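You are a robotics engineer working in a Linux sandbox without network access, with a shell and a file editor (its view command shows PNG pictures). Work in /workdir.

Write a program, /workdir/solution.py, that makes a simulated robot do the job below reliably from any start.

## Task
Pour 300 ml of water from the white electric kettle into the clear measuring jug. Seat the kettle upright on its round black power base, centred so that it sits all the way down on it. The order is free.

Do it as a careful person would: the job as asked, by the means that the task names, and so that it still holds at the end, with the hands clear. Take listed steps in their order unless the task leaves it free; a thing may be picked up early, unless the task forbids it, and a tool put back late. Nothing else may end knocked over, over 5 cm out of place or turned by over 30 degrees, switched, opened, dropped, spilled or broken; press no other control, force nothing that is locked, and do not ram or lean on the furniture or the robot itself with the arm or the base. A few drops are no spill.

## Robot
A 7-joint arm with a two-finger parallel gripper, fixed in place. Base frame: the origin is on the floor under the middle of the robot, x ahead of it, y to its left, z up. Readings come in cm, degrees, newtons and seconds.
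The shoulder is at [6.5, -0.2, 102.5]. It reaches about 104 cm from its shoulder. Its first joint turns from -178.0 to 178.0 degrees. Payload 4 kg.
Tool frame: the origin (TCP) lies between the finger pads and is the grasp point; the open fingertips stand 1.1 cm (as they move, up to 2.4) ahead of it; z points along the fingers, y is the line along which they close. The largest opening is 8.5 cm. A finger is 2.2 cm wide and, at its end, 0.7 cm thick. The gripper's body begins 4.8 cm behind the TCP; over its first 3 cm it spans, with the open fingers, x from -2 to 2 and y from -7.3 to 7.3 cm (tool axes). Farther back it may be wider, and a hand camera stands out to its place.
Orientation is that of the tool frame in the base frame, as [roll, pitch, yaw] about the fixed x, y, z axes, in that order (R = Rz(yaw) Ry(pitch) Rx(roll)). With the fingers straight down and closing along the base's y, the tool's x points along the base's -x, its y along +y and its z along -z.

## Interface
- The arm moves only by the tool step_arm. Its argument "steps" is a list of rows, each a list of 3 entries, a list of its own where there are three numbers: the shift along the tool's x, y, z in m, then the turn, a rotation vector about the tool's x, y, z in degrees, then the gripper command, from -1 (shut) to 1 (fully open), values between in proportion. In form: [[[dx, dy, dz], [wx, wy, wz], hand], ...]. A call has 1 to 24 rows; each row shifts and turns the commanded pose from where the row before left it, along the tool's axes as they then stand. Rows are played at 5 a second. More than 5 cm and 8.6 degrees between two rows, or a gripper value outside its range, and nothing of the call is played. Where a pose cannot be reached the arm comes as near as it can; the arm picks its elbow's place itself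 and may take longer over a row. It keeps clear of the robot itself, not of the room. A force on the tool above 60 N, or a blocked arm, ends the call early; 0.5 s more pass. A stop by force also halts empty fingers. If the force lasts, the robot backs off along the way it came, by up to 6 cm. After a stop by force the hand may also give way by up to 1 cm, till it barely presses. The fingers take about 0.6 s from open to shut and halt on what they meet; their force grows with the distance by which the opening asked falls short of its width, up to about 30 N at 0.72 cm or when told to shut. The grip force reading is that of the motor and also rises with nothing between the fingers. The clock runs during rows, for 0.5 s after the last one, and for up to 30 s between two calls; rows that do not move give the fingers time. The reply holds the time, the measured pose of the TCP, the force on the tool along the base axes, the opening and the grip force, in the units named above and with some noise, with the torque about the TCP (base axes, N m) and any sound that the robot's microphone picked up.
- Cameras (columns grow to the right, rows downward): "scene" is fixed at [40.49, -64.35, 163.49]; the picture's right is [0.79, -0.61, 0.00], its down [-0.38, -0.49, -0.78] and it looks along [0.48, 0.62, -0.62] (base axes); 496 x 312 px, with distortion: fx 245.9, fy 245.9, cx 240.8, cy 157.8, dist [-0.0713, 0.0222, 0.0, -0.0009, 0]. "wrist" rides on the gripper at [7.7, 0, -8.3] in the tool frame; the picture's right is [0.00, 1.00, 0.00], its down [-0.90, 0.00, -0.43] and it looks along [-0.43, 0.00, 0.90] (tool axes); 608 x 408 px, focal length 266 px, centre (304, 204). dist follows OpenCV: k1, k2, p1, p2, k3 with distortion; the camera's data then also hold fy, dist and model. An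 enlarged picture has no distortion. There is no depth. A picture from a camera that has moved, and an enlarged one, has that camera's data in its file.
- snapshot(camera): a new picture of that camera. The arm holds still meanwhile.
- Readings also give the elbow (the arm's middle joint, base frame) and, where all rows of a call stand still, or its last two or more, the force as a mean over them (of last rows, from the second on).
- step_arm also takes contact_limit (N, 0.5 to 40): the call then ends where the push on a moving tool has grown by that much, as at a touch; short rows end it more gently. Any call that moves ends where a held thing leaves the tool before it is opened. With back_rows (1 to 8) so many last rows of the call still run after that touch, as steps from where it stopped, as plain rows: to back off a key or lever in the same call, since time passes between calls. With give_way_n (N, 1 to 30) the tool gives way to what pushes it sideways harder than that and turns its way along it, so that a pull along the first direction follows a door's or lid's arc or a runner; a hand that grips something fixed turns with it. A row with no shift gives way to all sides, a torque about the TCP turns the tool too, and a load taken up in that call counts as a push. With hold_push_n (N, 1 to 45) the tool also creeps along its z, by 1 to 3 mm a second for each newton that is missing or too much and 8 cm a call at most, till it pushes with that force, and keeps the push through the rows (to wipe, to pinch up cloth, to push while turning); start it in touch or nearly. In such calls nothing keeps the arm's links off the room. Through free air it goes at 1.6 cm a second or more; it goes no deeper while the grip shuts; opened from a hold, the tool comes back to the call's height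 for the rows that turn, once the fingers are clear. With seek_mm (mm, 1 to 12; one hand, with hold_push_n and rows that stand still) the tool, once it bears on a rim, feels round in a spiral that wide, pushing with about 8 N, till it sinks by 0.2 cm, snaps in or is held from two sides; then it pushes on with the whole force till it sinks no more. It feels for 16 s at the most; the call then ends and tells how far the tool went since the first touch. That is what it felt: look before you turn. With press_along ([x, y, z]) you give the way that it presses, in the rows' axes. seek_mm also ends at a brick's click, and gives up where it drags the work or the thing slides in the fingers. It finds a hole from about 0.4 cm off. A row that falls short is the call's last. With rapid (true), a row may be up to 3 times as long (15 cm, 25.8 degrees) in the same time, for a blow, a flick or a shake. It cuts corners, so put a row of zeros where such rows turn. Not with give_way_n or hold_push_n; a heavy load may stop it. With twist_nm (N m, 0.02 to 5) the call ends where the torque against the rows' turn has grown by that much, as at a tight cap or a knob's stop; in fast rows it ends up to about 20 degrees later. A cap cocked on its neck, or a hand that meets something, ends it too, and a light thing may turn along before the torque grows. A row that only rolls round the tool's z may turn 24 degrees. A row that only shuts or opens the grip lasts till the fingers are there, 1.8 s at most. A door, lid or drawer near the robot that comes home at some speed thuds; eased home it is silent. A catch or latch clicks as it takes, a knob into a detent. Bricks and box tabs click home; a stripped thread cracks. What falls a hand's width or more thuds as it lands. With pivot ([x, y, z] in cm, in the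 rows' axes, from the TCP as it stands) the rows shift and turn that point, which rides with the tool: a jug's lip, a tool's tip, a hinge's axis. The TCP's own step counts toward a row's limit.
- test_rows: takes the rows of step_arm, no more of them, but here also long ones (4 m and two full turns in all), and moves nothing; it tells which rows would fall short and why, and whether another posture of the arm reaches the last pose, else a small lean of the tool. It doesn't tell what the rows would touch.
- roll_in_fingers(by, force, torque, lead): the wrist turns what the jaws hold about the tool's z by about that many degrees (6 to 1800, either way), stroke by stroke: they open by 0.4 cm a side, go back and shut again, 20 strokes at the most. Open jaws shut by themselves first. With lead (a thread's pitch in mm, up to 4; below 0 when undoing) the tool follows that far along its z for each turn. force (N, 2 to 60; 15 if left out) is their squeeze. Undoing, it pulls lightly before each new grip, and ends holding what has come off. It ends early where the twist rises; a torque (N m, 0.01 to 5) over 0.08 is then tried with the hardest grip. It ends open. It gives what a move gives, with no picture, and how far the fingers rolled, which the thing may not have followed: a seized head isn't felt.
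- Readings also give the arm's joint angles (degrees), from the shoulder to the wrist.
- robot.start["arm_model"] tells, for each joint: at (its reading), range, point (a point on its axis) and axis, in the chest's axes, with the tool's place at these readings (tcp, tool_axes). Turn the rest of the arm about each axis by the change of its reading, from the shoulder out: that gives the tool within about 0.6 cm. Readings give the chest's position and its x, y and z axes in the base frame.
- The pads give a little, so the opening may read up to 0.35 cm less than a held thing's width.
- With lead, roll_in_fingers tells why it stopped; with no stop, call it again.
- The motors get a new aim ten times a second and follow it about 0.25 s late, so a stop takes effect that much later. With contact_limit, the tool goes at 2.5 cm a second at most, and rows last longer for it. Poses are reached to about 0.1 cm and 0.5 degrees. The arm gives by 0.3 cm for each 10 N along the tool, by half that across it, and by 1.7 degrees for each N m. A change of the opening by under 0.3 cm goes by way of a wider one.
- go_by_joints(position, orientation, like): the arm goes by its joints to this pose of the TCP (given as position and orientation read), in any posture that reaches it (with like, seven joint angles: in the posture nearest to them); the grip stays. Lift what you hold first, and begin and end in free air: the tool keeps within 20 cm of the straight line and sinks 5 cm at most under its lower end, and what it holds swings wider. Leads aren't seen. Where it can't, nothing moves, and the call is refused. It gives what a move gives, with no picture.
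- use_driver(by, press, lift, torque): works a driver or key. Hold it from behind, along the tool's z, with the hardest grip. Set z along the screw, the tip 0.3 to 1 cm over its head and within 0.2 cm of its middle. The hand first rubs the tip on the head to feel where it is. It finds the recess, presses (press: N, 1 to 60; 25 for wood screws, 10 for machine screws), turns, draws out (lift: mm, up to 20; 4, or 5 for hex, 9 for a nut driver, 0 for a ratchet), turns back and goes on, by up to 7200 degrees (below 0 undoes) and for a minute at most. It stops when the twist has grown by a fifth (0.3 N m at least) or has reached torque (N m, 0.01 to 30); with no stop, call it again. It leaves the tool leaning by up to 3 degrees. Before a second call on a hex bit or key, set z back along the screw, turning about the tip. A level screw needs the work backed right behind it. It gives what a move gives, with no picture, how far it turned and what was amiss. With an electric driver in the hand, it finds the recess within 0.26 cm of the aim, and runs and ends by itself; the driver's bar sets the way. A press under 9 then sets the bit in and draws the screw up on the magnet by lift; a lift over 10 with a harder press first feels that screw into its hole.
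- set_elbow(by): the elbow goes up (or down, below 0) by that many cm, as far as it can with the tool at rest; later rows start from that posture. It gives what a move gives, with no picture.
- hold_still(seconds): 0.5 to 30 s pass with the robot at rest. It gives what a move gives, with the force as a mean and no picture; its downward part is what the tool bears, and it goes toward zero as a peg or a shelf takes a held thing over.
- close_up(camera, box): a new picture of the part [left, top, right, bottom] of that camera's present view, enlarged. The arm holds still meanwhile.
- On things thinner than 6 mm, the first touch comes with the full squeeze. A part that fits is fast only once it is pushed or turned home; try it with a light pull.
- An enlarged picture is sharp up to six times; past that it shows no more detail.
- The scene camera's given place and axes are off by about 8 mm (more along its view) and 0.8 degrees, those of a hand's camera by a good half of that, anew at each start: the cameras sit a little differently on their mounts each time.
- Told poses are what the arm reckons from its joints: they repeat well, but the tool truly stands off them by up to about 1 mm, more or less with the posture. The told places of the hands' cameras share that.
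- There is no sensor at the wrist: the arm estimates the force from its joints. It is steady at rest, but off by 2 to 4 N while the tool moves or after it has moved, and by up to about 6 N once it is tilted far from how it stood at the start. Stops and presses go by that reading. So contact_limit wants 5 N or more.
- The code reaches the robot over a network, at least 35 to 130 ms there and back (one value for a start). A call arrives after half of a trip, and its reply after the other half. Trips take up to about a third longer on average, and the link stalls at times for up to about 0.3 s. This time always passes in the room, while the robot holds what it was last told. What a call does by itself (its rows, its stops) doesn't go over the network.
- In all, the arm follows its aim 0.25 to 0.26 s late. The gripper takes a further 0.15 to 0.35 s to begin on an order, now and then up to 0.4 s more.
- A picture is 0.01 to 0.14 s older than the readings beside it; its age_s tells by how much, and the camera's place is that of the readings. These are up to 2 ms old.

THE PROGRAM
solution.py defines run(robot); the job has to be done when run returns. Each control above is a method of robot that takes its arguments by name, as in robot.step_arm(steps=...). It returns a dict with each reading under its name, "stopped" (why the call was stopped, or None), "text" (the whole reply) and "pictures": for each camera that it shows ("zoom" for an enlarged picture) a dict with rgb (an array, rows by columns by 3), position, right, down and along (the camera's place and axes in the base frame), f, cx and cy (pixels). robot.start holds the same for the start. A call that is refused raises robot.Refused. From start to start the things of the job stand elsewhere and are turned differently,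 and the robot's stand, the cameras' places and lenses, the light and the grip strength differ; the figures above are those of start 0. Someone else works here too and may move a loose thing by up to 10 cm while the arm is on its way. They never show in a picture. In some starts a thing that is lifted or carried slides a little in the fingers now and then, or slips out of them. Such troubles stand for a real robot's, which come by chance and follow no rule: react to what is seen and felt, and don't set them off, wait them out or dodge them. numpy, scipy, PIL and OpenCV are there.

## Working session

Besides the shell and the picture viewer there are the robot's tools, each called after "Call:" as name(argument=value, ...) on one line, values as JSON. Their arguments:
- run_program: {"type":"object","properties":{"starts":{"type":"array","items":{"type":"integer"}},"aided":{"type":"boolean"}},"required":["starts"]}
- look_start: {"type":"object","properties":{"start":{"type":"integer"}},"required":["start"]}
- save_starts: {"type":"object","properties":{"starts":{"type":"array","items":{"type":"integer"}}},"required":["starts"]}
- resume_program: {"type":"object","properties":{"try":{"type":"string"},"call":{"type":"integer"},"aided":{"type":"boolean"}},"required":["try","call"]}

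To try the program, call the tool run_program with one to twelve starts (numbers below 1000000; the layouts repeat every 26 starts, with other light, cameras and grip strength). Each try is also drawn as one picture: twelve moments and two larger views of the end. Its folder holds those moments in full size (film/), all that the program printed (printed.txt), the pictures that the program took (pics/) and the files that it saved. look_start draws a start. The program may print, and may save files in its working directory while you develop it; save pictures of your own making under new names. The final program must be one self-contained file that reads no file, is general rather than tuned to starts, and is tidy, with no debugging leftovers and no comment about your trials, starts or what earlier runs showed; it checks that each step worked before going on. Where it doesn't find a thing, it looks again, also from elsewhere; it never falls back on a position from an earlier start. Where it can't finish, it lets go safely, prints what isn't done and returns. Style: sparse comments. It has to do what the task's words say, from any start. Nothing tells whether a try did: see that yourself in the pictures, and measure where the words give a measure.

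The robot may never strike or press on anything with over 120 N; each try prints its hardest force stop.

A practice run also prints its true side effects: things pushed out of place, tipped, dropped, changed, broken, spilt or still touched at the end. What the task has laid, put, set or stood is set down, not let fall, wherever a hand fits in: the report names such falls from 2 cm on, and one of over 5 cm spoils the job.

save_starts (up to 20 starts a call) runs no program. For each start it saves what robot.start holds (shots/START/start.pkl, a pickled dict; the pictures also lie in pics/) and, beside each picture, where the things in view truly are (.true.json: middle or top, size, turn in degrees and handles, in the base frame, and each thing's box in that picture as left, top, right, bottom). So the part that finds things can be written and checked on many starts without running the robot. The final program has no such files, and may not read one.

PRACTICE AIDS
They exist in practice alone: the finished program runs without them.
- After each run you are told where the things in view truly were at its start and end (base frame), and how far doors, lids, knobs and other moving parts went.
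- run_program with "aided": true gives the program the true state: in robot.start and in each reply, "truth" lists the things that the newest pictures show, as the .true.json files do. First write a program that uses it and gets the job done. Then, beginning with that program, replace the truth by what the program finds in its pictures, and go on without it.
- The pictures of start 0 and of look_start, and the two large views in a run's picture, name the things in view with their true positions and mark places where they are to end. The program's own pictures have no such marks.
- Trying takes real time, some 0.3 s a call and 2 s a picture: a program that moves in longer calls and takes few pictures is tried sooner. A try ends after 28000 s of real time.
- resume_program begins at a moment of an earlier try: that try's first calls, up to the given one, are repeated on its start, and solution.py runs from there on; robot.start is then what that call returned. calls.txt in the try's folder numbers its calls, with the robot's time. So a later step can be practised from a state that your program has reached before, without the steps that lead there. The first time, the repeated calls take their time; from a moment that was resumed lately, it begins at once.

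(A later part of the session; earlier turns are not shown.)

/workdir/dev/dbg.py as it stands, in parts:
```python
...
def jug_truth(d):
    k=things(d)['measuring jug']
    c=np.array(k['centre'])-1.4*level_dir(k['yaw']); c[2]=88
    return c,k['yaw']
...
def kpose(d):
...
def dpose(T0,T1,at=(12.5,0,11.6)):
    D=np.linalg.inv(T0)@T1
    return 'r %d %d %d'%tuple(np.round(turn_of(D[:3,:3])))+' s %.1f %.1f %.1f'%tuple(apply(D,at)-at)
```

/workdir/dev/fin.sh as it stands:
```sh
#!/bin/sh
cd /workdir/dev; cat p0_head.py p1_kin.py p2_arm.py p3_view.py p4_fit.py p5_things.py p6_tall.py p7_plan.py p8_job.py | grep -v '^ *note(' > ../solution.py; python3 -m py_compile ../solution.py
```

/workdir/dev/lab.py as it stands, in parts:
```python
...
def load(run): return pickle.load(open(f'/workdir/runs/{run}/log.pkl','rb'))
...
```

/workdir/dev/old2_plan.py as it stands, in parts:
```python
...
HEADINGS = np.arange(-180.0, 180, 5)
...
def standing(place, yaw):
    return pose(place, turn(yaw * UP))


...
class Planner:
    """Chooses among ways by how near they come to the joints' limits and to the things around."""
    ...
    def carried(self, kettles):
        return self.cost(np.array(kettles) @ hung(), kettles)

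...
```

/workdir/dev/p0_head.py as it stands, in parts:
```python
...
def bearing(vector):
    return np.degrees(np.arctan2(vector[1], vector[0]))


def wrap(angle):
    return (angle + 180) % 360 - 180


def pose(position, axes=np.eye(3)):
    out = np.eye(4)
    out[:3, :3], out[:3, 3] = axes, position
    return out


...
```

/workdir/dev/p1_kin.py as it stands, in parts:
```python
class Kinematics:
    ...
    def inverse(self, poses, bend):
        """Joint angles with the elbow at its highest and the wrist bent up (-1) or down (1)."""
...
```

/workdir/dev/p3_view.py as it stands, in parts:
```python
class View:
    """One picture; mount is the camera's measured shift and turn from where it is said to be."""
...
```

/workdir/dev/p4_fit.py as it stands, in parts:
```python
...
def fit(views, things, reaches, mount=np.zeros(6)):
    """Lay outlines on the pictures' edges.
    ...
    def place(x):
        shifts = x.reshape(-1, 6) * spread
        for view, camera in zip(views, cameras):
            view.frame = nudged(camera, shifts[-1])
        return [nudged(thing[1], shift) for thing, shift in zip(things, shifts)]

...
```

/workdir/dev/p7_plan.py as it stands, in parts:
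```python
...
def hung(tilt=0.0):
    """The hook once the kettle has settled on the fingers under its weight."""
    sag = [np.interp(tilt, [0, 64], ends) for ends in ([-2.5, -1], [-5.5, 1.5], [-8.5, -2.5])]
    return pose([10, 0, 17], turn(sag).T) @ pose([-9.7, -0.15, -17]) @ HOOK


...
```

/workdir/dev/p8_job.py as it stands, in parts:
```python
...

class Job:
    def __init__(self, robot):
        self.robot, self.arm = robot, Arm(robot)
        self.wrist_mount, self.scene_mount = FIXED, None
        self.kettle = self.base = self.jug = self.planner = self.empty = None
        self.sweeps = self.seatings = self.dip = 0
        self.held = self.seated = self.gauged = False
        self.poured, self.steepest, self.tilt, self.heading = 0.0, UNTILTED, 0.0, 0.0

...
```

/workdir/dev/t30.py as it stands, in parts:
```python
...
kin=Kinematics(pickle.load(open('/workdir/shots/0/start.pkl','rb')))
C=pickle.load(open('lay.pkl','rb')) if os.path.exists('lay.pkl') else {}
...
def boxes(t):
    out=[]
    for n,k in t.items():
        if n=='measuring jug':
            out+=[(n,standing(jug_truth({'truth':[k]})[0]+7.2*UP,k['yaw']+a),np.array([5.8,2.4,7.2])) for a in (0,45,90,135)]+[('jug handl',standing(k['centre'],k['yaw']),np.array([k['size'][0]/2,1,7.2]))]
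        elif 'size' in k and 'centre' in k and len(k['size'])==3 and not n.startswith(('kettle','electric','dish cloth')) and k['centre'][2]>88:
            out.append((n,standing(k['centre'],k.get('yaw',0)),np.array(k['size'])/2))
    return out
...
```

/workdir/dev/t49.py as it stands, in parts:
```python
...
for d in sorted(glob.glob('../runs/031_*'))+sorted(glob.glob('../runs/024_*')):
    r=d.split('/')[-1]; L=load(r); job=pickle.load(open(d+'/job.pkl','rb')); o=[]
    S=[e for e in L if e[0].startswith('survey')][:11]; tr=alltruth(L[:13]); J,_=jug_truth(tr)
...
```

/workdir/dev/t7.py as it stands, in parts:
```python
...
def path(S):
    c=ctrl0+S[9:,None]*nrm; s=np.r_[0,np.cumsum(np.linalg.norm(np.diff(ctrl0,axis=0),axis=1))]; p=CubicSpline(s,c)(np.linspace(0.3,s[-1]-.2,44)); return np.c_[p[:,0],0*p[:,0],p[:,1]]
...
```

```bash
cd /workdir/dev; cat t27.py; python3 t27.py "kettle base" 035_start10; python3 t27.py "electric kettle" 035_start10 | tail -22; cat ../runs/035_start10/notes.txt | tail -32; python3 t27.py "kettle base" 035_start12;  python3 t27.py "kettle base" 035_start20
```

```text
exec(open('lab.py').read()); import sys
for run in sys.argv[2:]:
    L=load(run); prev={}
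    for i,e in enumerate(L):
        t=things({'truth':e[5]})
        for n in sys.argv[1].split(','):
            k=t.get(n)
            if k:
                s=' '.join(f'{a}={k[a]}' for a in ('centre','top','yaw','tilt') if a in k)
                if s!=prev.get(n): print(run[4:],i,e[0][:22],n,s); prev[n]=s
start10 0 start kettle base top=[77.8, 29.6, 89.7] yaw=178.0
start10 17 see_kettle/hook_kettle kettle base centre=[77.8, 29.6, 89.1] top=[77.8, 29.6, 89.7] yaw=178.0 tilt=0
start10 19 see_held/fill kettle base top=[77.8, 29.6, 89.7] yaw=178.0
start10 28 see_held/seat kettle base centre=[77.8, 29.6, 89.1] top=[77.8, 29.6, 89.7] yaw=178.0 tilt=0
start10 31 withdraw/set_down/seat kettle base centre=[78.3, 30.7, 89.1] top=[78.3, 30.7, 89.7] yaw=179.0 tilt=0
start10 39 look_past/find_base/se kettle base top=[78.3, 30.7, 89.7] yaw=179.0
start10 41 see_held/seat kettle base centre=[78.3, 30.7, 89.1] top=[78.3, 30.7, 89.7] yaw=179.0 tilt=0
start10 44 withdraw/set_down/seat kettle base centre=[78.4, 30.8, 89.1] top=[78.4, 30.8, 89.7] yaw=178.0 tilt=0
start10 49 <module>/_run_code kettle base centre=[78.4, 30.8, 89.1] yaw=178.0 tilt=0
start10 0 start electric kettle centre=[35.8, 35.6, 97.8] yaw=175.0 tilt=0
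start10 15 see_kettle/turn_kettle electric kettle centre=[44.0, 37.4, 97.8] yaw=-115.0 tilt=0
start10 18 see_held/hook_kettle/p electric kettle centre=[44.6, 37.0, 100.2] yaw=-113.0 tilt=3
start10 19 see_held/fill electric kettle centre=[50.3, 5.4, 115.0] yaw=-51.0 tilt=5
start10 21 Zglimpse/check_jug/fil electric kettle centre=[52.4, 3.3, 116.2] yaw=-54.0 tilt=48
start10 22 Zglimpse/check_jug/fil electric kettle centre=[52.0, 3.3, 114.6] yaw=-52.0 tilt=57
start10 23 Zglimpse/check_jug/fil electric kettle centre=[51.8, 3.6, 113.6] yaw=-52.0 tilt=62
start10 24 Zglimpse/check_jug/fil electric kettle centre=[51.4, 4.0, 113.1] yaw=-52.0 tilt=67
start10 25 Zglimpse/check_jug/fil electric kettle centre=[51.0, 4.4, 114.1] yaw=-52.0 tilt=71
start10 26 Zglimpse/check_jug/fil electric kettle centre=[50.8, 4.5, 114.3] yaw=-51.0 tilt=72
start10 27 look_past/find_base/se electric kettle centre=[40.3, 38.0, 114.8] yaw=-91.0 tilt=5
start10 28 see_held/seat electric kettle centre=[72.1, 24.8, 114.8] yaw=-111.0 tilt=5
start10 29 see_held/seat electric kettle centre=[77.0, 27.2, 100.2] yaw=-111.0 tilt=5
start10 30 see_held/seat electric kettle centre=[77.1, 27.4, 100.2] yaw=-111.0 tilt=5
start10 31 withdraw/set_down/seat electric kettle centre=[77.6, 28.3, 99.4] yaw=-110.0 tilt=1
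start10 38 see_held/hook_kettle/p electric kettle centre=[77.3, 28.4, 102.5] yaw=-109.0 tilt=2
start10 39 look_past/find_base/se electric kettle centre=[40.0, 38.1, 115.7] yaw=-94.0 tilt=2
start10 40 look_past/find_base/se electric kettle centre=[33.9, 39.0, 115.7] yaw=-94.0 tilt=2
start10 41 see_held/seat electric kettle centre=[72.4, 26.3, 115.6] yaw=-113.0 tilt=2
start10 42 see_held/seat electric kettle centre=[76.9, 28.6, 101.0] yaw=-113.0 tilt=2
start10 43 see_held/seat electric kettle centre=[76.9, 28.6, 101.1] yaw=-113.0 tilt=2
start10 44 withdraw/set_down/seat electric kettle centre=[77.3, 28.4, 99.4] yaw=-113.0 tilt=0
118 #25 sight False 0.66 0.22
118 #25 water 0.92 2.51 -0.33
118 #25 read 80.00 147.44 0.66
125 #26 sight False 0.67 0.22
125 #26 water 0.96 4.10 -0.39
125 #26 read 84.84 270.66 0.67
133 #27 sight False 0.67 0.22
133 #27 water 0.94 4.44 -0.72
133 #27 read 85.68 298.14 0.67
145 #28 base 0.85 0.87
151 #29 held 0.87 1.11 | r 0 0 1 s -0.1 -0.3 0.5
154 #30 held 0.76 1.34 | r -1 -1 0 s 0.1 -0.3 0.3
155 #31 held 0.67 2.18 | r 5 -2 -5 s 1.3 -0.3 1.7
155 #31 slip -0.63 -1.75 0.00
172 #31 down 2.10 -2.62 7.50
181 #36 seated 0.86 1.27 1.71 0.36 1.30 | r 1 0 0 s -0.3 0.3 0.4
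183 #37 see 0.87 0.04 | r 1 0 0 s -0.3 0.2 0.4
185 #38 see 0.92 0.11 | r 1 0 0 s -0.3 0.1 0.4
194 #39 held 0.80 0.50 | r 0 0 -3 s -0.1 0.5 0.4
201 #40 base 0.89 1.61
204 #41 base 0.88 0.08
210 #42 held 0.88 0.69 | r -2 -1 -5 s 0.2 0.4 0.3
213 #43 held 0.80 0.49 | r 0 0 -2 s -0.1 0.3 0.4
214 #44 held 0.80 0.52 | r 0 0 -3 s -0.1 0.4 0.4
214 #44 slip 0.04 -0.43 0.00
224 #44 down 0.90 -9.64 3.80
233 #49 seated 0.80 0.13 0.39 0.21 1.08 | r 1 0 1 s -0.3 0.2 0.3
234 #51 sight False 0.57 0.22
234 #51 water 0.97 4.53 -0.24
234 #51 read 85.68 305.36 0.57
255 #51 STOP step_arm None [ 51.  21. 122.] [ 24.  31.  -3.  31.   2. 117.  -7.] [-1.  0. -4.] ['out of reach, approached as far as the arm can: row 14 (row 14: joint 6 at its end (1 is at the shoulder); short by 1.5 cm and 2.0 degrees)']
267 #52 dump [True, False, True] 121
start12 0 start kettle base top=[90.2, 13.2, 91.0] yaw=-83.0
start12 13 inspect_base/find_kett kettle base centre=[90.3, 13.2, 90.5] top=[90.2, 13.2, 91.0] yaw=-83.0 tilt=10
start12 19 see_kettle/turn_kettle kettle base top=[90.2, 13.2, 91.0] yaw=-83.0
start12 34 see_held/seat kettle base centre=[90.3, 13.2, 90.5] top=[90.2, 13.2, 91.0] yaw=-83.0 tilt=10
start12 37 withdraw/set_down/seat kettle base centre=[90.3, 13.1, 90.3] top=[90.2, 13.1, 90.8] yaw=-85.0 tilt=9
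start12 42 <module>/_run_code kettle base centre=[90.3, 13.1, 90.3] yaw=-85.0 tilt=9
start20 0 start kettle base top=[87.1, 8.5, 90.6] yaw=125.0
start20 13 inspect_base/find_kett kettle base centre=[87.1, 8.4, 90.1] top=[87.1, 8.5, 90.6] yaw=125.0 tilt=7
start20 19 see_kettle/turn_kettle kettle base top=[87.1, 8.5, 90.6] yaw=125.0
start20 34 see_held/seat kettle base centre=[87.1, 8.4, 90.1] top=[87.1, 8.5, 90.6] yaw=125.0 tilt=7
start20 36 see_held/seat kettle base centre=[87.2, 8.5, 90.1] top=[87.3, 8.5, 90.6] yaw=126.0 tilt=7
start20 37 withdraw/set_down/seat kettle base centre=[87.4, 9.1, 89.9] top=[87.5, 9.2, 90.4] yaw=128.0 tilt=6
start20 42 <module>/_run_code kettle base centre=[87.4, 9.1, 89.9] yaw=128.0 tilt=6
```

```bash
cd /workdir/dev; cat t45.py t32.py t50.py show.py; cat lab.py
```

```text
exec(open('lab.py').read()); import sys
it=[]
for a in sys.argv[1:]:
    run,ids=a.split(':'); L=load(run)
    for i in map(int,ids.split(',')):
        e=L[i]; it.append(('%s %d %s'%(run[4:],i,e[0][:14]),(255*(e[1]['rgb']/255.)**.7).astype(np.uint8)))
grid(it,3,1)
exec(open('lab.py').read()); import sys,os
for d in sorted(sum((glob.glob(f'../runs/{r}*') for r in sys.argv[1:]),[])):
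    if not os.path.exists(d+'/log.pkl'): continue
    L=load(d.split('/')[-1]); first={}; told=set()
    for i,e in enumerate(L):
        for n,k in [(t['name'],t) for t in (e[5] or [])]:
            if 'centre' not in k or n.startswith(('kettle l','kettle s','electric','tumbler','kettle base c')): continue
            c=np.array(k['centre']); first.setdefault(n,c)
            if np.linalg.norm(c-first[n])>.6 and n not in told: told.add(n); print(d[8:],i,e[0][:30],n,first[n],c)
src=open('t30.py').read(); exec(src[:src.index("if __name__")])
for lay in sorted(C):
    run,posts,tr,th=C[lay]; Bx=boxes(th); J,_=jug_truth(tr); P=Planner(kin,posts,J); o=[]
    for d in (38,44,33):
        k=P.view(J,d); o.append('%.1f %s/%s'%(P.carried(k[None,None])[0],gap(Bx,[k],KETTLE_BALLS),gap(Bx,[k@hung()],HAND_BALLS)))
    print(lay,J[:2].round(),*o,sep=' | ')
import pickle,sys,numpy as np
from PIL import Image,ImageDraw
def grid(items,cols,scale,out='/workdir/pics/m.png'):
    w=int(max(i.shape[1] for _,i in items)*scale);h=int(max(i.shape[0] for _,i in items)*scale)
    M=Image.new('RGB',(w*cols,h*((len(items)+cols-1)//cols)))
    for i,(t,a) in enumerate(items):
        im=Image.fromarray(a);k=min(w/im.width,h/im.height);im=im.resize((int(im.width*k),int(im.height*k)),Image.LANCZOS)
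        ImageDraw.Draw(im).text((3,3),str(t),fill=(255,0,0));M.paste(im,((i%cols)*w,(i//cols)*h))
    M.save(out)
def logs(run): return {e[0]:e for e in pickle.load(open(f'/workdir/runs/{run}/log.pkl','rb'))}
import pickle,glob,time,json,numpy as np
for f in ('p0_head','p1_kin','p2_arm','p3_view','dbg'): exec(open(f'/workdir/dev/{f}.py').read())
from show import grid
np.set_printoptions(precision=2,suppress=True,linewidth=170)
def load(run): return pickle.load(open(f'/workdir/runs/{run}/log.pkl','rb'))
def alltruth(L):
    out={}
    for e in L:
        for k,v in things({'truth':e[5]}).items(): out.setdefault(k,{}).update(v)
    return {'truth':list(out.values())}
SURV=['019_start%d'%s for s in (38,45,46,49,6,15,10,1)]
exec(open('/workdir/dev/p4_fit.py').read())
from scipy.interpolate import CubicSpline
def draw(view,items,box=None,k=3):
    im=cv2.resize((255*(view.rgb/255.)**0.7).astype(np.uint8),None,fx=k,fy=k,interpolation=cv2.INTER_CUBIC); P=[]
    for outline,frame in items:
        m,_=outline(apply(np.linalg.inv(frame),view.frame[:3,3])); px=(view.pixels(apply(frame,m[:,0]))+.5)*k-.5; P.append(px)
        for p in px:
            if np.abs(p).max()<1e4: cv2.circle(im,(int(p[0]*8),int(p[1]*8)),8,(255,0,0),-1,cv2.LINE_AA,3)
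    P=np.concatenate(P); lo=np.maximum(P.min(0)-20*k,0).astype(int); hi=(P.max(0)+20*k).astype(int)
    return im[lo[1]:hi[1],lo[0]:hi[0]]
def ktrue(tr):
    c,yaw=kettle_truth(tr); T=kpose(tr)
    if T is not None: c=np.r_[T[:2,3],88]; yaw=bearing(T[:3,0])
    return pose(c,turn(yaw*UP))
exec(open('/workdir/dev/p5_things.py').read())
exec(open('/workdir/dev/p6_tall.py').read())
def topmap(V,posts,extra=()):
    P=np.dstack([GRID,np.full(GRID.shape[:2],88.)]); acc=[]
    for v in V:
        px=v.pixels(P); im=v.sample(v.rgb,px).astype(float); im[~v.shows(px)]=np.nan; acc.append(im)
    import warnings; warnings.simplefilter('ignore')
    im=np.nan_to_num(np.nanmedian(acc,0)).astype(np.uint8); im=cv2.resize(im,None,fx=1.5,fy=1.5)
    f=lambda p:(int((p[0]-5)/CELL*1.5),int((p[1]+80)/CELL*1.5))
    for p in posts: cv2.circle(im,f(p),2,(0,160,0) if p[2]<97 else (0,0,255) if p[2]<103 else (255,0,0),-1)
    for a,b,c in extra: cv2.line(im,f(a),f(b),c,2)
    return np.ascontiguousarray(im.transpose(1,0,2)[::-1,::-1])
exec(open('/workdir/dev/p7_plan.py').read())
```

```bash
cd /workdir/dev; python3 t45.py 035_start10:28,29,30,31,33,35
```

```text
(no output)
```

View /workdir/pics/m.png

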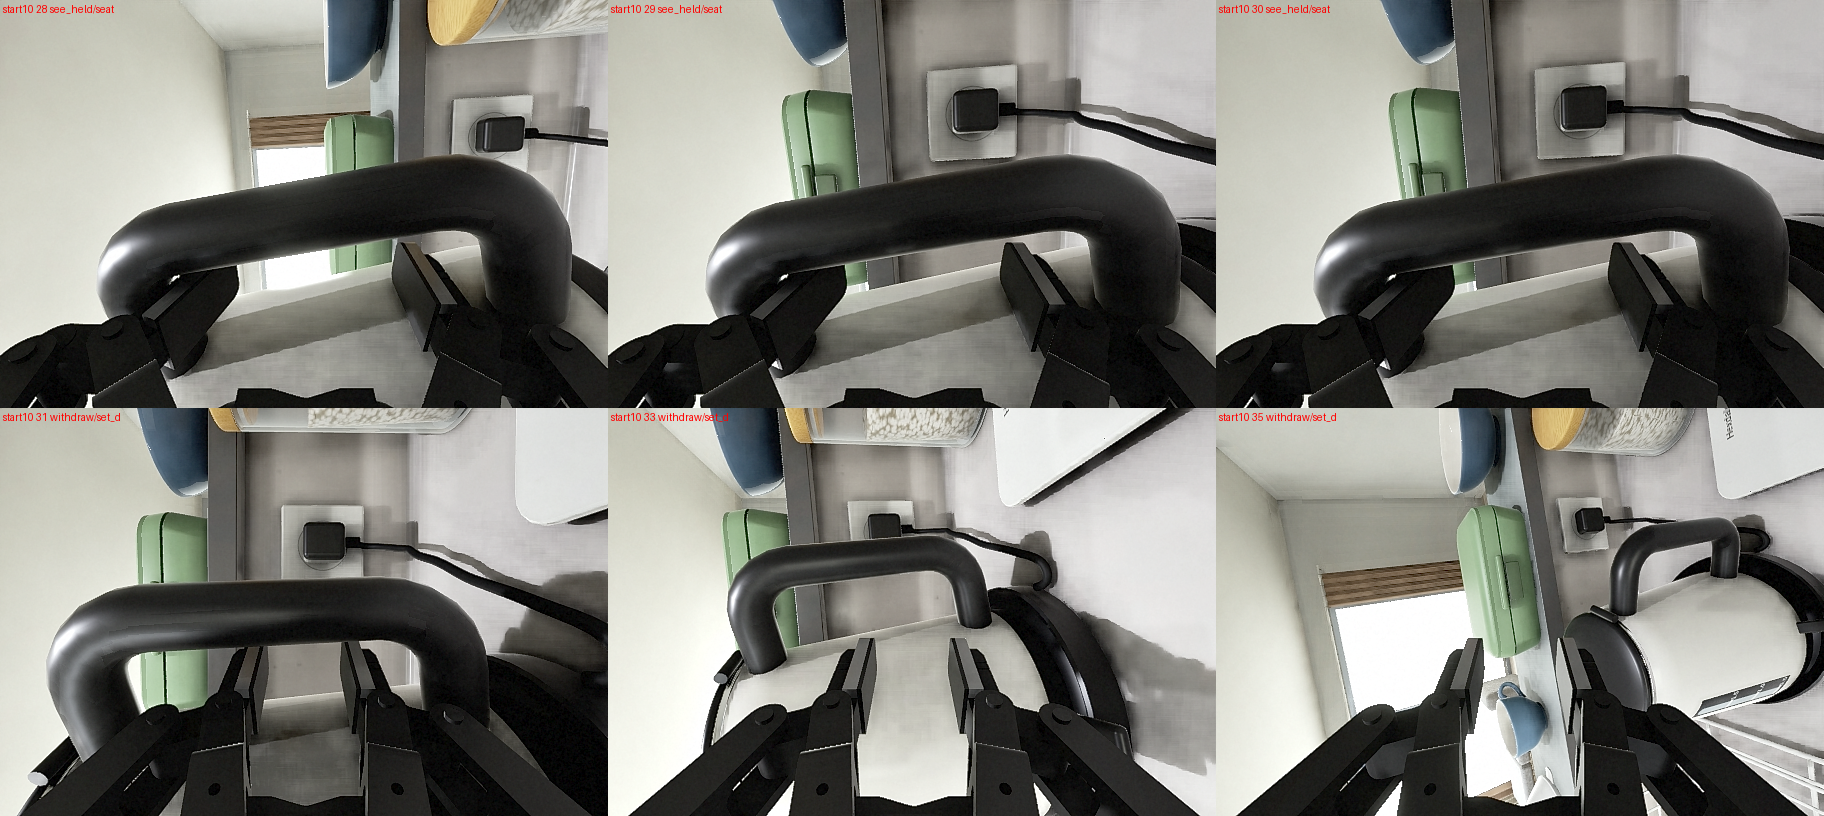

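```bash
cd /workdir/dev; cat > t51.py <<'E'
exec(open('lab.py').read()); import sys,os
src=open('p8_job.py').read(); exec(src[:src.index('class Job')])
for d in sorted(sum((glob.glob(f'../runs/{r}*') for r in sys.argv[1:]),[])):
    if not os.path.exists(d+'/job.pkl'): continue
    L=load(d.split('/')[-1]); J=pickle.load(open(d+'/job.pkl','rb')); o=[]
    for i,e in enumerate(L):
        if e[0].startswith('see_held/seat') and not L[i-1][0].startswith('see_held/seat'):
            T=kpose({'truth':e[5]})
            if T is None: continue
            tool=pose(e[2],Rotation.from_euler('xyz',e[3],degrees=True).as_matrix()); N=tool@np.linalg.inv(hung())
            o.append('nom '+dpose(N,T,(0,0,0)))
            for sp,out in (([0.5,0.5,0.5,3,3,4],kettle_outline),([0.3,0.3,0.3,2,2,3],handle_outline),([0.15,0.15,0.15,1,1,1.5],handle_outline)):
                (K,),(sh,),_=fit([View(e[1],True,J['wrist_mount'])],[(out,N,sp)],(1.2,0.8,0.5,0.3))
                o.append('%.2f '%sh+dpose(K,T,(0,0,0)).split(' s ')[1])
    print(d[8:],*o,sep=' | ')
E
python3 t51.py 035 034
```

```text
035_start0 | nom r 3 0 5 s 0.2 0.1 0.2 | 0.95 -0.1 -0.0 -0.1 | 0.95 -0.1 0.1 -0.1 | 0.95 -0.0 0.1 -0.2
035_start1 | nom r 4 4 8 s -0.4 -0.9 0.9 | 0.97 -0.3 -1.1 -0.2 | 0.97 -0.4 -0.9 -0.2 | 0.97 -0.4 -0.9 -0.1
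035_start10 | nom r 1 -3 4 s 0.8 0.6 -0.9 | 0.87 0.2 0.3 -0.5 | 0.98 0.1 0.4 -0.5 | 0.98 0.1 0.6 -0.4 | nom r 1 1 1 s 0.3 0.1 0.3 | 0.88 -0.0 -0.0 -0.4 | 0.97 0.0 0.1 -0.4 | 0.96 -0.0 0.1 -0.4
035_start11 | nom r 2 0 4 s -0.1 -0.2 0.3 | 0.95 -0.5 -0.2 0.0 | 0.95 -0.5 -0.2 0.0 | 0.95 -0.5 -0.2 0.0
035_start12 | nom r 2 0 3 s 0.1 -0.1 0.3 | 0.82 -0.3 -0.2 -0.2 | 0.88 -0.2 -0.1 -0.2 | 0.82 -0.3 -0.1 0.1
035_start2 | nom r 3 0 4 s 0.1 0.0 0.3 | 0.97 -0.0 -0.0 -0.2 | 0.97 0.0 -0.0 -0.2 | 0.95 0.1 -0.0 -0.2
035_start20 | nom r 2 0 3 s 0.2 0.1 0.2 | 0.79 -0.2 -1.1 -0.1 | 0.91 -0.2 0.0 -0.2 | 0.94 -0.3 0.1 0.1
035_start23 | nom r 3 0 5 s 0.1 0.2 0.2 | 0.95 -0.1 -0.1 -0.3 | 0.89 -0.5 0.1 0.1 | 0.92 -0.4 0.2 0.1
035_start3 | nom r 3 0 4 s 0.1 0.0 0.2 | 0.95 -0.1 -0.2 -0.3 | 0.93 -0.1 -0.1 -0.3 | 0.88 -0.1 -0.0 -0.3
035_start6 | nom r 1 0 2 s 0.2 0.0 0.3 | 0.97 0.1 -0.1 -0.3 | 0.97 0.1 -0.1 -0.2 | 0.97 0.0 -0.0 -0.2
035_start7 | nom r 2 0 4 s 0.2 0.1 0.3 | 0.97 0.1 0.0 -0.0 | 0.97 0.1 0.1 -0.0 | 0.97 0.1 0.1 -0.0
035_start8 | nom r 2 0 3 s 0.1 -0.1 0.3 | 0.74 -0.6 -0.4 -0.1 | 0.88 -0.5 -0.2 -0.1 | 0.88 -0.5 -0.1 -0.1
```

```bash
cd /workdir/dev; cat > t50.py <<'E'
src=open('t30.py').read(); exec(src[:src.index("if __name__")])
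def view(P,place,distance,z,side=5):
    tools = np.array([standing(np.r_[place[:2], z], angle) @ hung() for angle in HEADINGS])
    tools[:, :2, 3] = place[:2] - tools[:, :2, :3] @ [side, 0, distance]
    kettles = tools @ np.linalg.inv(hung()); c=P.carried(kettles[:,None]); i=c.argmin()
    q=kin.inverse(tools[i:i+1],-1)[0]
    return kettles[i],c[i],q,wrap(bearing(place-kin.shoulder)-HEADINGS[i])
print(kin.low,kin.high,kin.hand)
for lay in sorted(C):
    run,posts,tr,th=C[lay]; Bx=boxes(th); J,_=jug_truth(tr); P=Planner(kin,posts,J); o=[]
    for d,z in ((18,102),(22,106),(26,106),(30,106),(22,100),(26,114)):
        k,c,q,a=view(P,J,d,z); o.append('%.0f %d q4=%d q6=%d'%(c,a,q[3],q[5]))
    print(lay,J[:2].round(),*o,sep=' | ')
E
python3 t50.py; grep -n "def view_jug" -A22 old2_job.py; grep -n "def view" -A12 old2_plan.py
```

```text
[-175. -126. -175.    2. -175. -117. -175.] [175. 126. 175. 145. 175. 117. 175.] 30.950001759725268
0 | [42. -3.] | 3 125 q4=137 q6=-105 | 108 120 q4=134 q6=-114 | 110 115 q4=133 q6=-117 | 113 120 q4=124 q6=-121 | 2 120 q4=138 q6=-103 | 120 130 q4=113 q6=-128
1 | [32.  1.] | 6 117 q4=136 q6=-111 | 115 122 q4=124 q6=-122 | 118 122 q4=118 q6=-126 | 122 122 q4=111 q6=-129 | 7 117 q4=130 q6=-111 | 133 132 q4=104 q6=-137
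2 | [32.  3.] | 7 117 q4=135 q6=-111 | 116 122 q4=124 q6=-123 | 119 122 q4=117 q6=-126 | 123 122 q4=111 q6=-130 | 8 117 q4=130 q6=-111 | 134 132 q4=104 q6=-138
3 | [38. 16.] | 3 127 q4=134 q6=-105 | 108 117 q4=137 q6=-114 | 110 117 q4=132 q6=-117 | 113 117 q4=126 q6=-120 | 3 122 q4=136 q6=-104 | 120 132 q4=110 q6=-127
4 | [30.  5.] | 10 111 q4=137 q6=-111 | 116 126 q4=120 q6=-124 | 120 121 q4=116 q6=-127 | 124 121 q4=110 q6=-130 | 11 111 q4=131 q6=-111 | 135 131 q4=104 q6=-139
5 | [36. -7.] | 4 121 q4=136 q6=-108 | 112 121 q4=128 q6=-119 | 115 121 q4=123 q6=-122 | 118 121 q4=116 q6=-125 | 4 116 q4=136 q6=-107 | 127 131 q4=108 q6=-133
6 | [ 23. -20.] | 7 120 q4=133 q6=-111 | 115 125 q4=122 q6=-123 | 119 125 q4=115 q6=-126 | 123 120 q4=112 q6=-129 | 8 115 q4=131 q6=-111 | 133 130 q4=105 q6=-138
7 | [37.  2.] | 4 119 q4=140 q6=-107 | 111 119 q4=131 q6=-118 | 114 119 q4=126 q6=-121 | 117 119 q4=120 q6=-124 | 3 119 q4=135 q6=-106 | 126 134 q4=107 q6=-132
8 | [46.  7.] | 2 129 q4=132 q6=-103 | 5 119 q4=137 q6=-109 | 107 114 q4=138 q6=-113 | 110 114 q4=133 q6=-116 | 2 124 q4=135 q6=-102 | 115 129 q4=115 q6=-122
9 | [38.  4.] | 4 121 q4=138 q6=-107 | 110 116 q4=134 q6=-117 | 113 121 q4=125 q6=-121 | 116 121 q4=119 q6=-124 | 3 116 q4=138 q6=-105 | 125 131 q4=109 q6=-132
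10 | [41. 15.] | 2 128 q4=134 q6=-104 | 6 118 q4=138 q6=-111 | 108 118 q4=133 q6=-115 | 111 118 q4=128 q6=-118 | 2 123 q4=136 q6=-103 | 117 128 q4=116 q6=-125
11 | [34. 14.] | 4 122 q4=137 q6=-107 | 111 117 q4=133 q6=-118 | 114 122 q4=123 q6=-121 | 117 122 q4=117 q6=-125 | 3 117 q4=137 q6=-106 | 126 132 q4=108 q6=-132
12 | [45.  0.] | 2 125 q4=137 q6=-103 | 6 120 q4=136 q6=-111 | 108 115 q4=136 q6=-114 | 111 115 q4=131 q6=-118 | 2 125 q4=134 q6=-103 | 117 130 q4=114 q6=-124
13 | [39. -2.] | 3 121 q4=138 q6=-106 | 110 116 q4=134 q6=-116 | 113 116 q4=129 q6=-120 | 116 116 q4=123 q6=-123 | 3 116 q4=138 q6=-105 | 124 131 q4=109 q6=-131
14 | [31. -7.] | 6 118 q4=135 q6=-111 | 115 123 q4=123 q6=-122 | 118 123 q4=117 q6=-126 | 122 118 q4=113 q6=-129 | 7 118 q4=129 q6=-111 | 133 133 q4=103 q6=-137
15 | [32. -5.] | 6 118 q4=135 q6=-111 | 115 123 q4=123 q6=-122 | 118 123 q4=117 q6=-126 | 122 118 q4=113 q6=-129 | 7 118 q4=130 q6=-111 | 133 133 q4=103 q6=-137
16 | [41.  8.] | 3 127 q4=134 q6=-105 | 107 117 q4=137 q6=-113 | 110 117 q4=132 q6=-117 | 113 117 q4=126 q6=-120 | 3 122 q4=136 q6=-104 | 120 132 q4=110 q6=-127
17 | [31.  3.] | 8 115 q4=135 q6=-111 | 116 125 q4=120 q6=-124 | 120 120 q4=117 q6=-127 | 123 120 q4=110 q6=-130 | 9 115 q4=130 q6=-111 | 135 130 q4=104 q6=-139
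18 | [48.  5.] | 1 126 q4=136 q6=-101 | 4 121 q4=136 q6=-108 | 6 116 q4=137 q6=-111 | 108 116 q4=133 q6=-115 | 2 126 q4=133 q6=-102 | 113 126 q4=119 q6=-120
19 | [33. -8.] | 5 118 q4=137 q6=-109 | 113 123 q4=125 q6=-121 | 117 123 q4=119 q6=-124 | 120 118 q4=116 q6=-127 | 5 118 q4=132 q6=-109 | 130 133 q4=105 q6=-135
20 | [42. -4.] | 3 123 q4=138 q6=-105 | 108 118 q4=135 q6=-114 | 110 118 q4=130 q6=-117 | 113 118 q4=125 q6=-121 | 3 123 q4=134 q6=-105 | 120 133 q4=108 q6=-128
21 | [31.  6.] | 7 118 q4=134 q6=-111 | 116 123 q4=123 q6=-123 | 119 123 q4=116 q6=-126 | 123 123 q4=110 q6=-130 | 9 113 q4=131 q6=-111 | 134 133 q4=103 q6=-138
22 | [45. 15.] | 1 126 q4=136 q6=-101 | 4 121 q4=136 q6=-108 | 106 116 q4=138 q6=-112 | 109 116 q4=133 q6=-115 | 2 126 q4=134 q6=-102 | 113 131 q4=113 q6=-121
23 | [ 36. -37.] | 1 128 q4=131 q6=-98 | 2 123 q4=133 q6=-103 | 3 118 q4=137 q6=-106 | 5 118 q4=134 q6=-110 | 1 128 q4=130 q6=-100 | 108 123 q4=123 q6=-113
24 | [37.  7.] | 4 123 q4=136 q6=-107 | 110 118 q4=132 q6=-117 | 113 118 q4=127 q6=-121 | 117 118 q4=121 q6=-124 | 3 118 q4=136 q6=-106 | 126 133 q4=107 q6=-132
25 | [ 34. -11.] | 4 118 q4=139 q6=-108 | 112 118 q4=130 q6=-119 | 115 118 q4=124 q6=-122 | 119 118 q4=118 q6=-126 | 4 118 q4=134 q6=-108 | 128 133 q4=106 q6=-134
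138:    def view_base(self, base, distance):
139-        """Where to hold the kettle so that the hand's camera looks past it at the base."""
140-        tools = np.array([standing(np.r_[base[:2], CARRY], angle) @ hung() for angle in HEADINGS])
141-        tools[:, :2, 3] = base[:2] - tools[:, :2, :3] @ [5, 0, distance]
142-        kettles = tools @ np.linalg.inv(hung())
143-        askew = np.abs(wrap(bearing(base - self.kin.shoulder) - HEADINGS - 110))
144-        return kettles[np.argmin(self.carried(kettles[:, None]) + askew / 60)]
145-
146:    def view_jug(self, jug):
147-        """Where the empty hand's camera looks into the jug at a slant."""
148-        tools = np.array([pose(jug - 26 * level_dir(angle) + 25 * UP, tool_axes(angle, 55)) for angle in HEADINGS])
149-        return tools[self.cost(tools[:, None], bend=1).argmin()]
```

```bash
cd /workdir/dev; python3 t45.py 035_start12:13,14,16,18,39,41 035_start20:14,16,18; ls ../runs | grep -E "start(12|38|19|45|20|46)$"
```

```text
010_start12
011_start12
012_start12
013_start12
013_start19
013_start20
019_start38
019_start45
019_start46
024_start12
025_start12
026_start12
027_start12
028_start12
029_start12
031_start19
031_start20
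032_start12
032_start19
032_start20
033_start12
033_start19
033_start20
034_start19
035_start12
035_start20
```

View /workdir/pics/m.png

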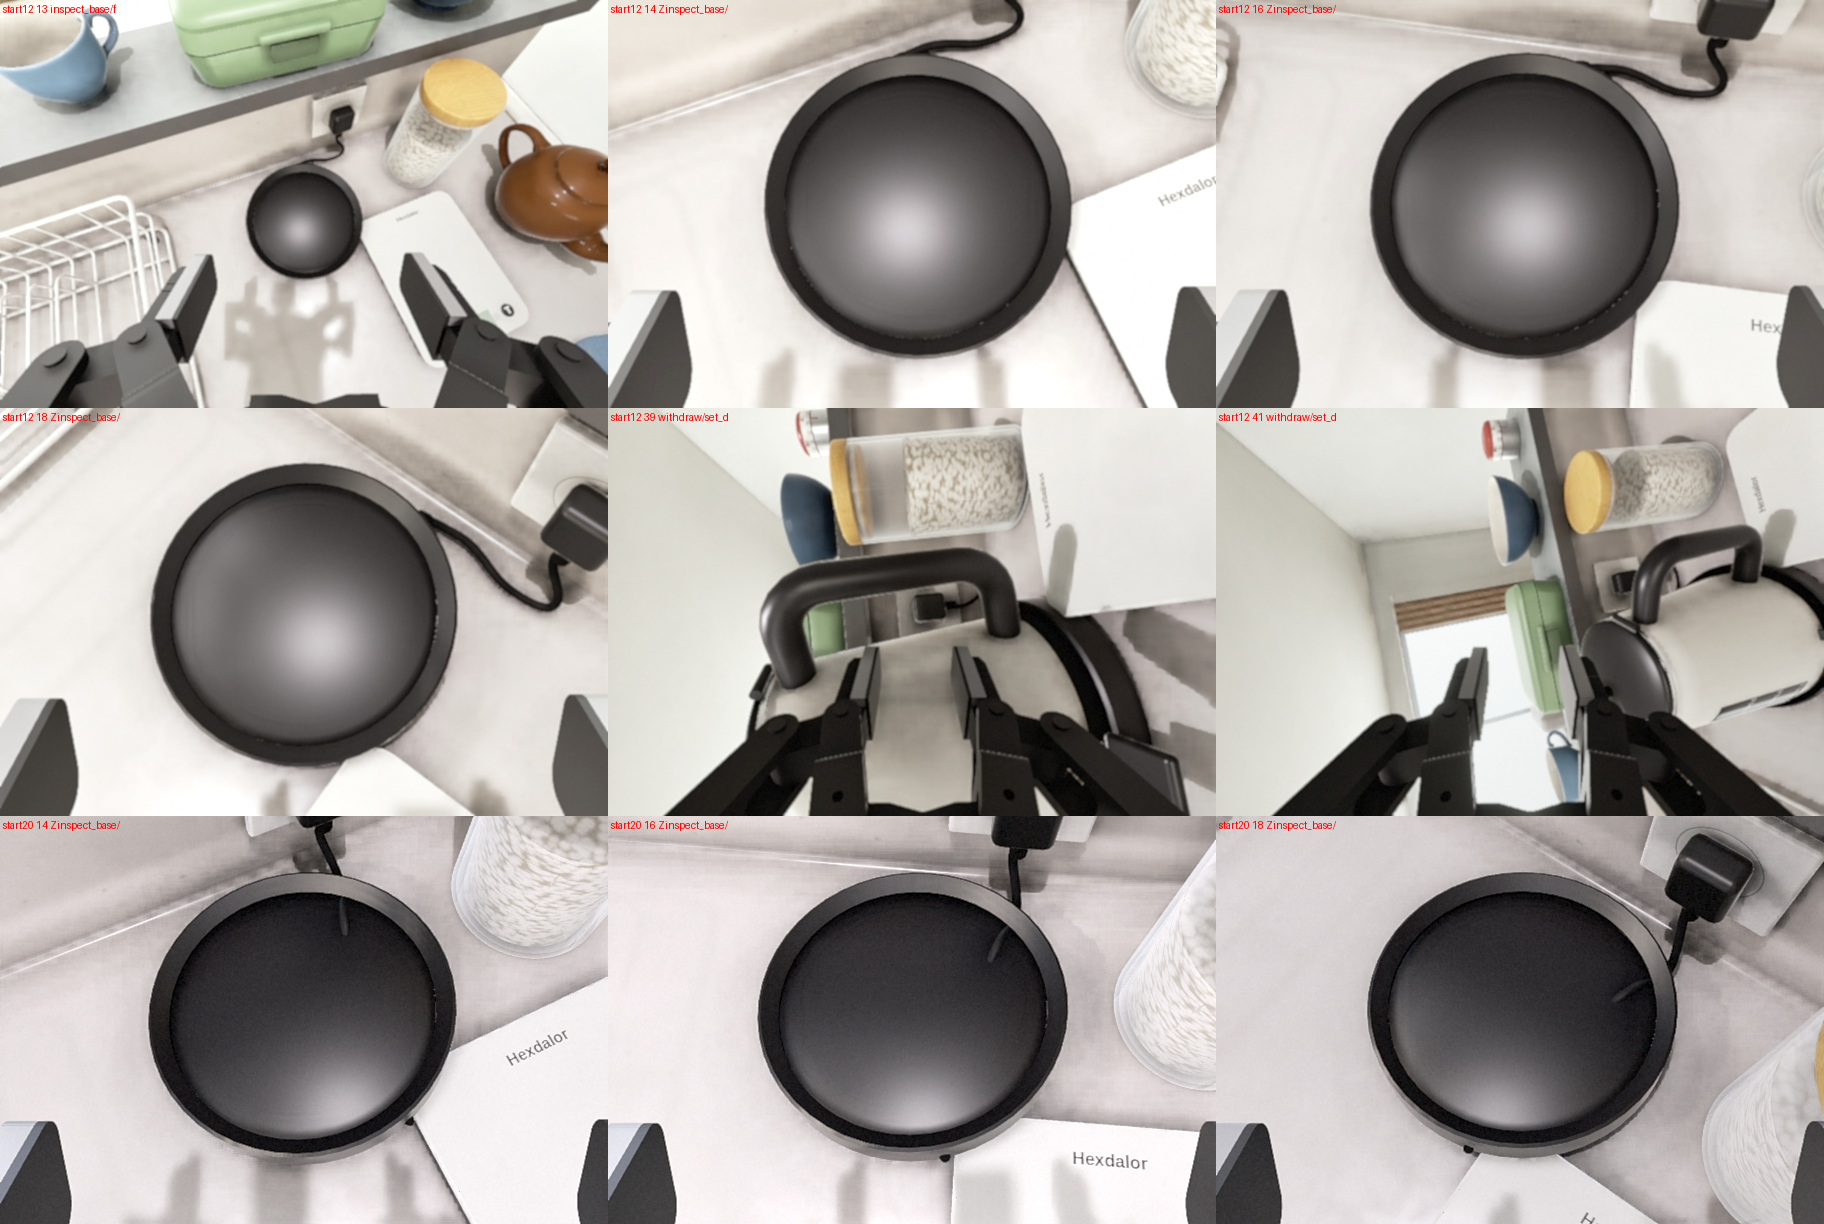

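```bash
cd /workdir/dev; python3 t27.py "kettle base" 019_start38 024_start12 025_start12 027_start12 029_start12 032_start12 033_start12 031_start20 033_start20 019_start46 031_start19 019_start45 2>&1 | grep tilt | cut -c1-150 | sed 's/kettle base//'; python3 - <<'E'
exec(open('lab.py').read())
L=load('035_start12')
for e in (L[13],L[-1]):
    print([t for t in e[5] if 'base' in t['name'] or 'cord' in t['name'] or 'scale' in t['name'] or 'plug' in t['name']])
E
```

```text
start12 57 see_held/seat  centre=[90.3, 13.2, 90.5] top=[90.2, 13.2, 91.0] yaw=-83.0 tilt=10
start12 59 withdraw/set_down/seat  centre=[90.1, 12.9, 89.9] top=[90.0, 12.9, 90.4] yaw=-87.0 tilt=5
start12 60 withdraw/set_down/seat  centre=[90.1, 12.9, 89.9] top=[90.0, 12.9, 90.4] yaw=-87.0 tilt=6
start12 65 see_kettle/hook_kettle  centre=[90.1, 12.9, 89.8] top=[90.1, 12.9, 90.3] yaw=-87.0 tilt=5
start12 66 see_held/hook_kettle/p  centre=[90.1, 12.9, 90.1] top=[90.0, 13.0, 90.6] yaw=-86.0 tilt=7
start12 68 see_held/seat  centre=[90.1, 12.9, 90.1] top=[90.0, 13.0, 90.6] yaw=-86.0 tilt=7
start12 70 withdraw/set_down/seat  centre=[90.1, 12.8, 89.5] top=[90.1, 12.8, 90.0] yaw=-91.0 tilt=2
start12 76 see_kettle/hook_kettle  centre=[90.1, 12.8, 89.4] top=[90.1, 12.8, 89.9] yaw=-91.0 tilt=2
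start12 77 see_held/hook_kettle/p  centre=[90.1, 13.0, 90.0] top=[90.1, 13.0, 90.5] yaw=-88.0 tilt=6
start12 79 see_held/seat  centre=[90.1, 13.0, 90.0] top=[90.1, 13.0, 90.5] yaw=-88.0 tilt=6
start12 81 withdraw/set_down/seat  centre=[90.1, 12.7, 89.4] top=[90.1, 12.7, 89.9] yaw=-91.0 tilt=2
start12 88 see_held/hook_kettle/p  centre=[90.2, 13.0, 90.0] top=[90.1, 13.0, 90.5] yaw=-89.0 tilt=6
start12 90 see_held/seat  centre=[90.2, 13.0, 90.0] top=[90.1, 13.0, 90.5] yaw=-89.0 tilt=6
start12 92 withdraw/set_down/seat  centre=[90.2, 12.7, 89.4] top=[90.1, 12.7, 89.9] yaw=-91.0 tilt=2
start12 99 see_held/hook_kettle/p  centre=[90.2, 12.9, 90.0] top=[90.2, 12.9, 90.5] yaw=-89.0 tilt=6
start12 101 see_held/seat  centre=[90.2, 12.9, 90.0] top=[90.2, 12.9, 90.5] yaw=-89.0 tilt=6
start12 103 withdraw/set_down/seat  centre=[90.2, 12.7, 89.4] top=[90.2, 12.7, 89.9] yaw=-91.0 tilt=2
start12 107 <module>/_run_code  centre=[90.2, 12.7, 89.4] yaw=-91.0 tilt=2
[{'name': 'kettle base', 'top': [90.2, 13.2, 91.0], 'size': [2.0, 2.0], 'yaw': -83.0}, {'name': 'kettle base', 'centre': [90.3, 13.2, 90.5], 'size': [17.9, 17.9, 2.3], 'yaw': -83.0, 'tilt': 10, 'foot_top_z': [87.6, 93.4]}, {'name': 'kettle base plug', 'centre': [101.9, 3.0, 97.5], 'size': [3.6, 4.0, 4.3], 'yaw': -90.0, 'tilt': 90, 'foot_top_z': [95.5, 99.5]}, {'name': 'kitchen scale', 'centre': [76.1, -2.7, 88.9], 'size': [17.0, 22.0, 1.8], 'yaw': -89.0, 'tilt': 0, 'foot_top_z': [88.0, 89.8]}, {'name': 'kettle base cord', 'centre': [100.6, 6.7, 89.9], 'corners': [[100.7, 1.4, 89.3], [100.8, 12.3, 88.3], [100.5, 12.6, 88.9], [100.5, 1.6, 88.6]], 'top_z': 94.5}, {'name': 'kitchen scale tare button', 'centre': [67.6, -8.4, 89.9], 'handles': [[67.6, -8.4, 90.1]], 'moves': 'slides', 'axis': [0.0, 0.0, -1.0], 'now': -0.0, 'shut_open': [0.0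, 0.2]}]
[{'name': 'kitchen scale tare button', 'centre': [67.6, -8.4, 89.9], 'handles': [[67.6, -8.4, 90.1]], 'moves': 'slides', 'axis': [0.0, 0.0, -1.0], 'now': -0.0, 'shut_open': [0.0, 0.2]}, {'name': 'kitchen scale', 'centre': [76.1, -2.7, 88.9], 'size': [17.0, 22.0, 1.8], 'yaw': -89.0, 'tilt': 0, 'foot_top_z': [88.0, 89.8]}]
```

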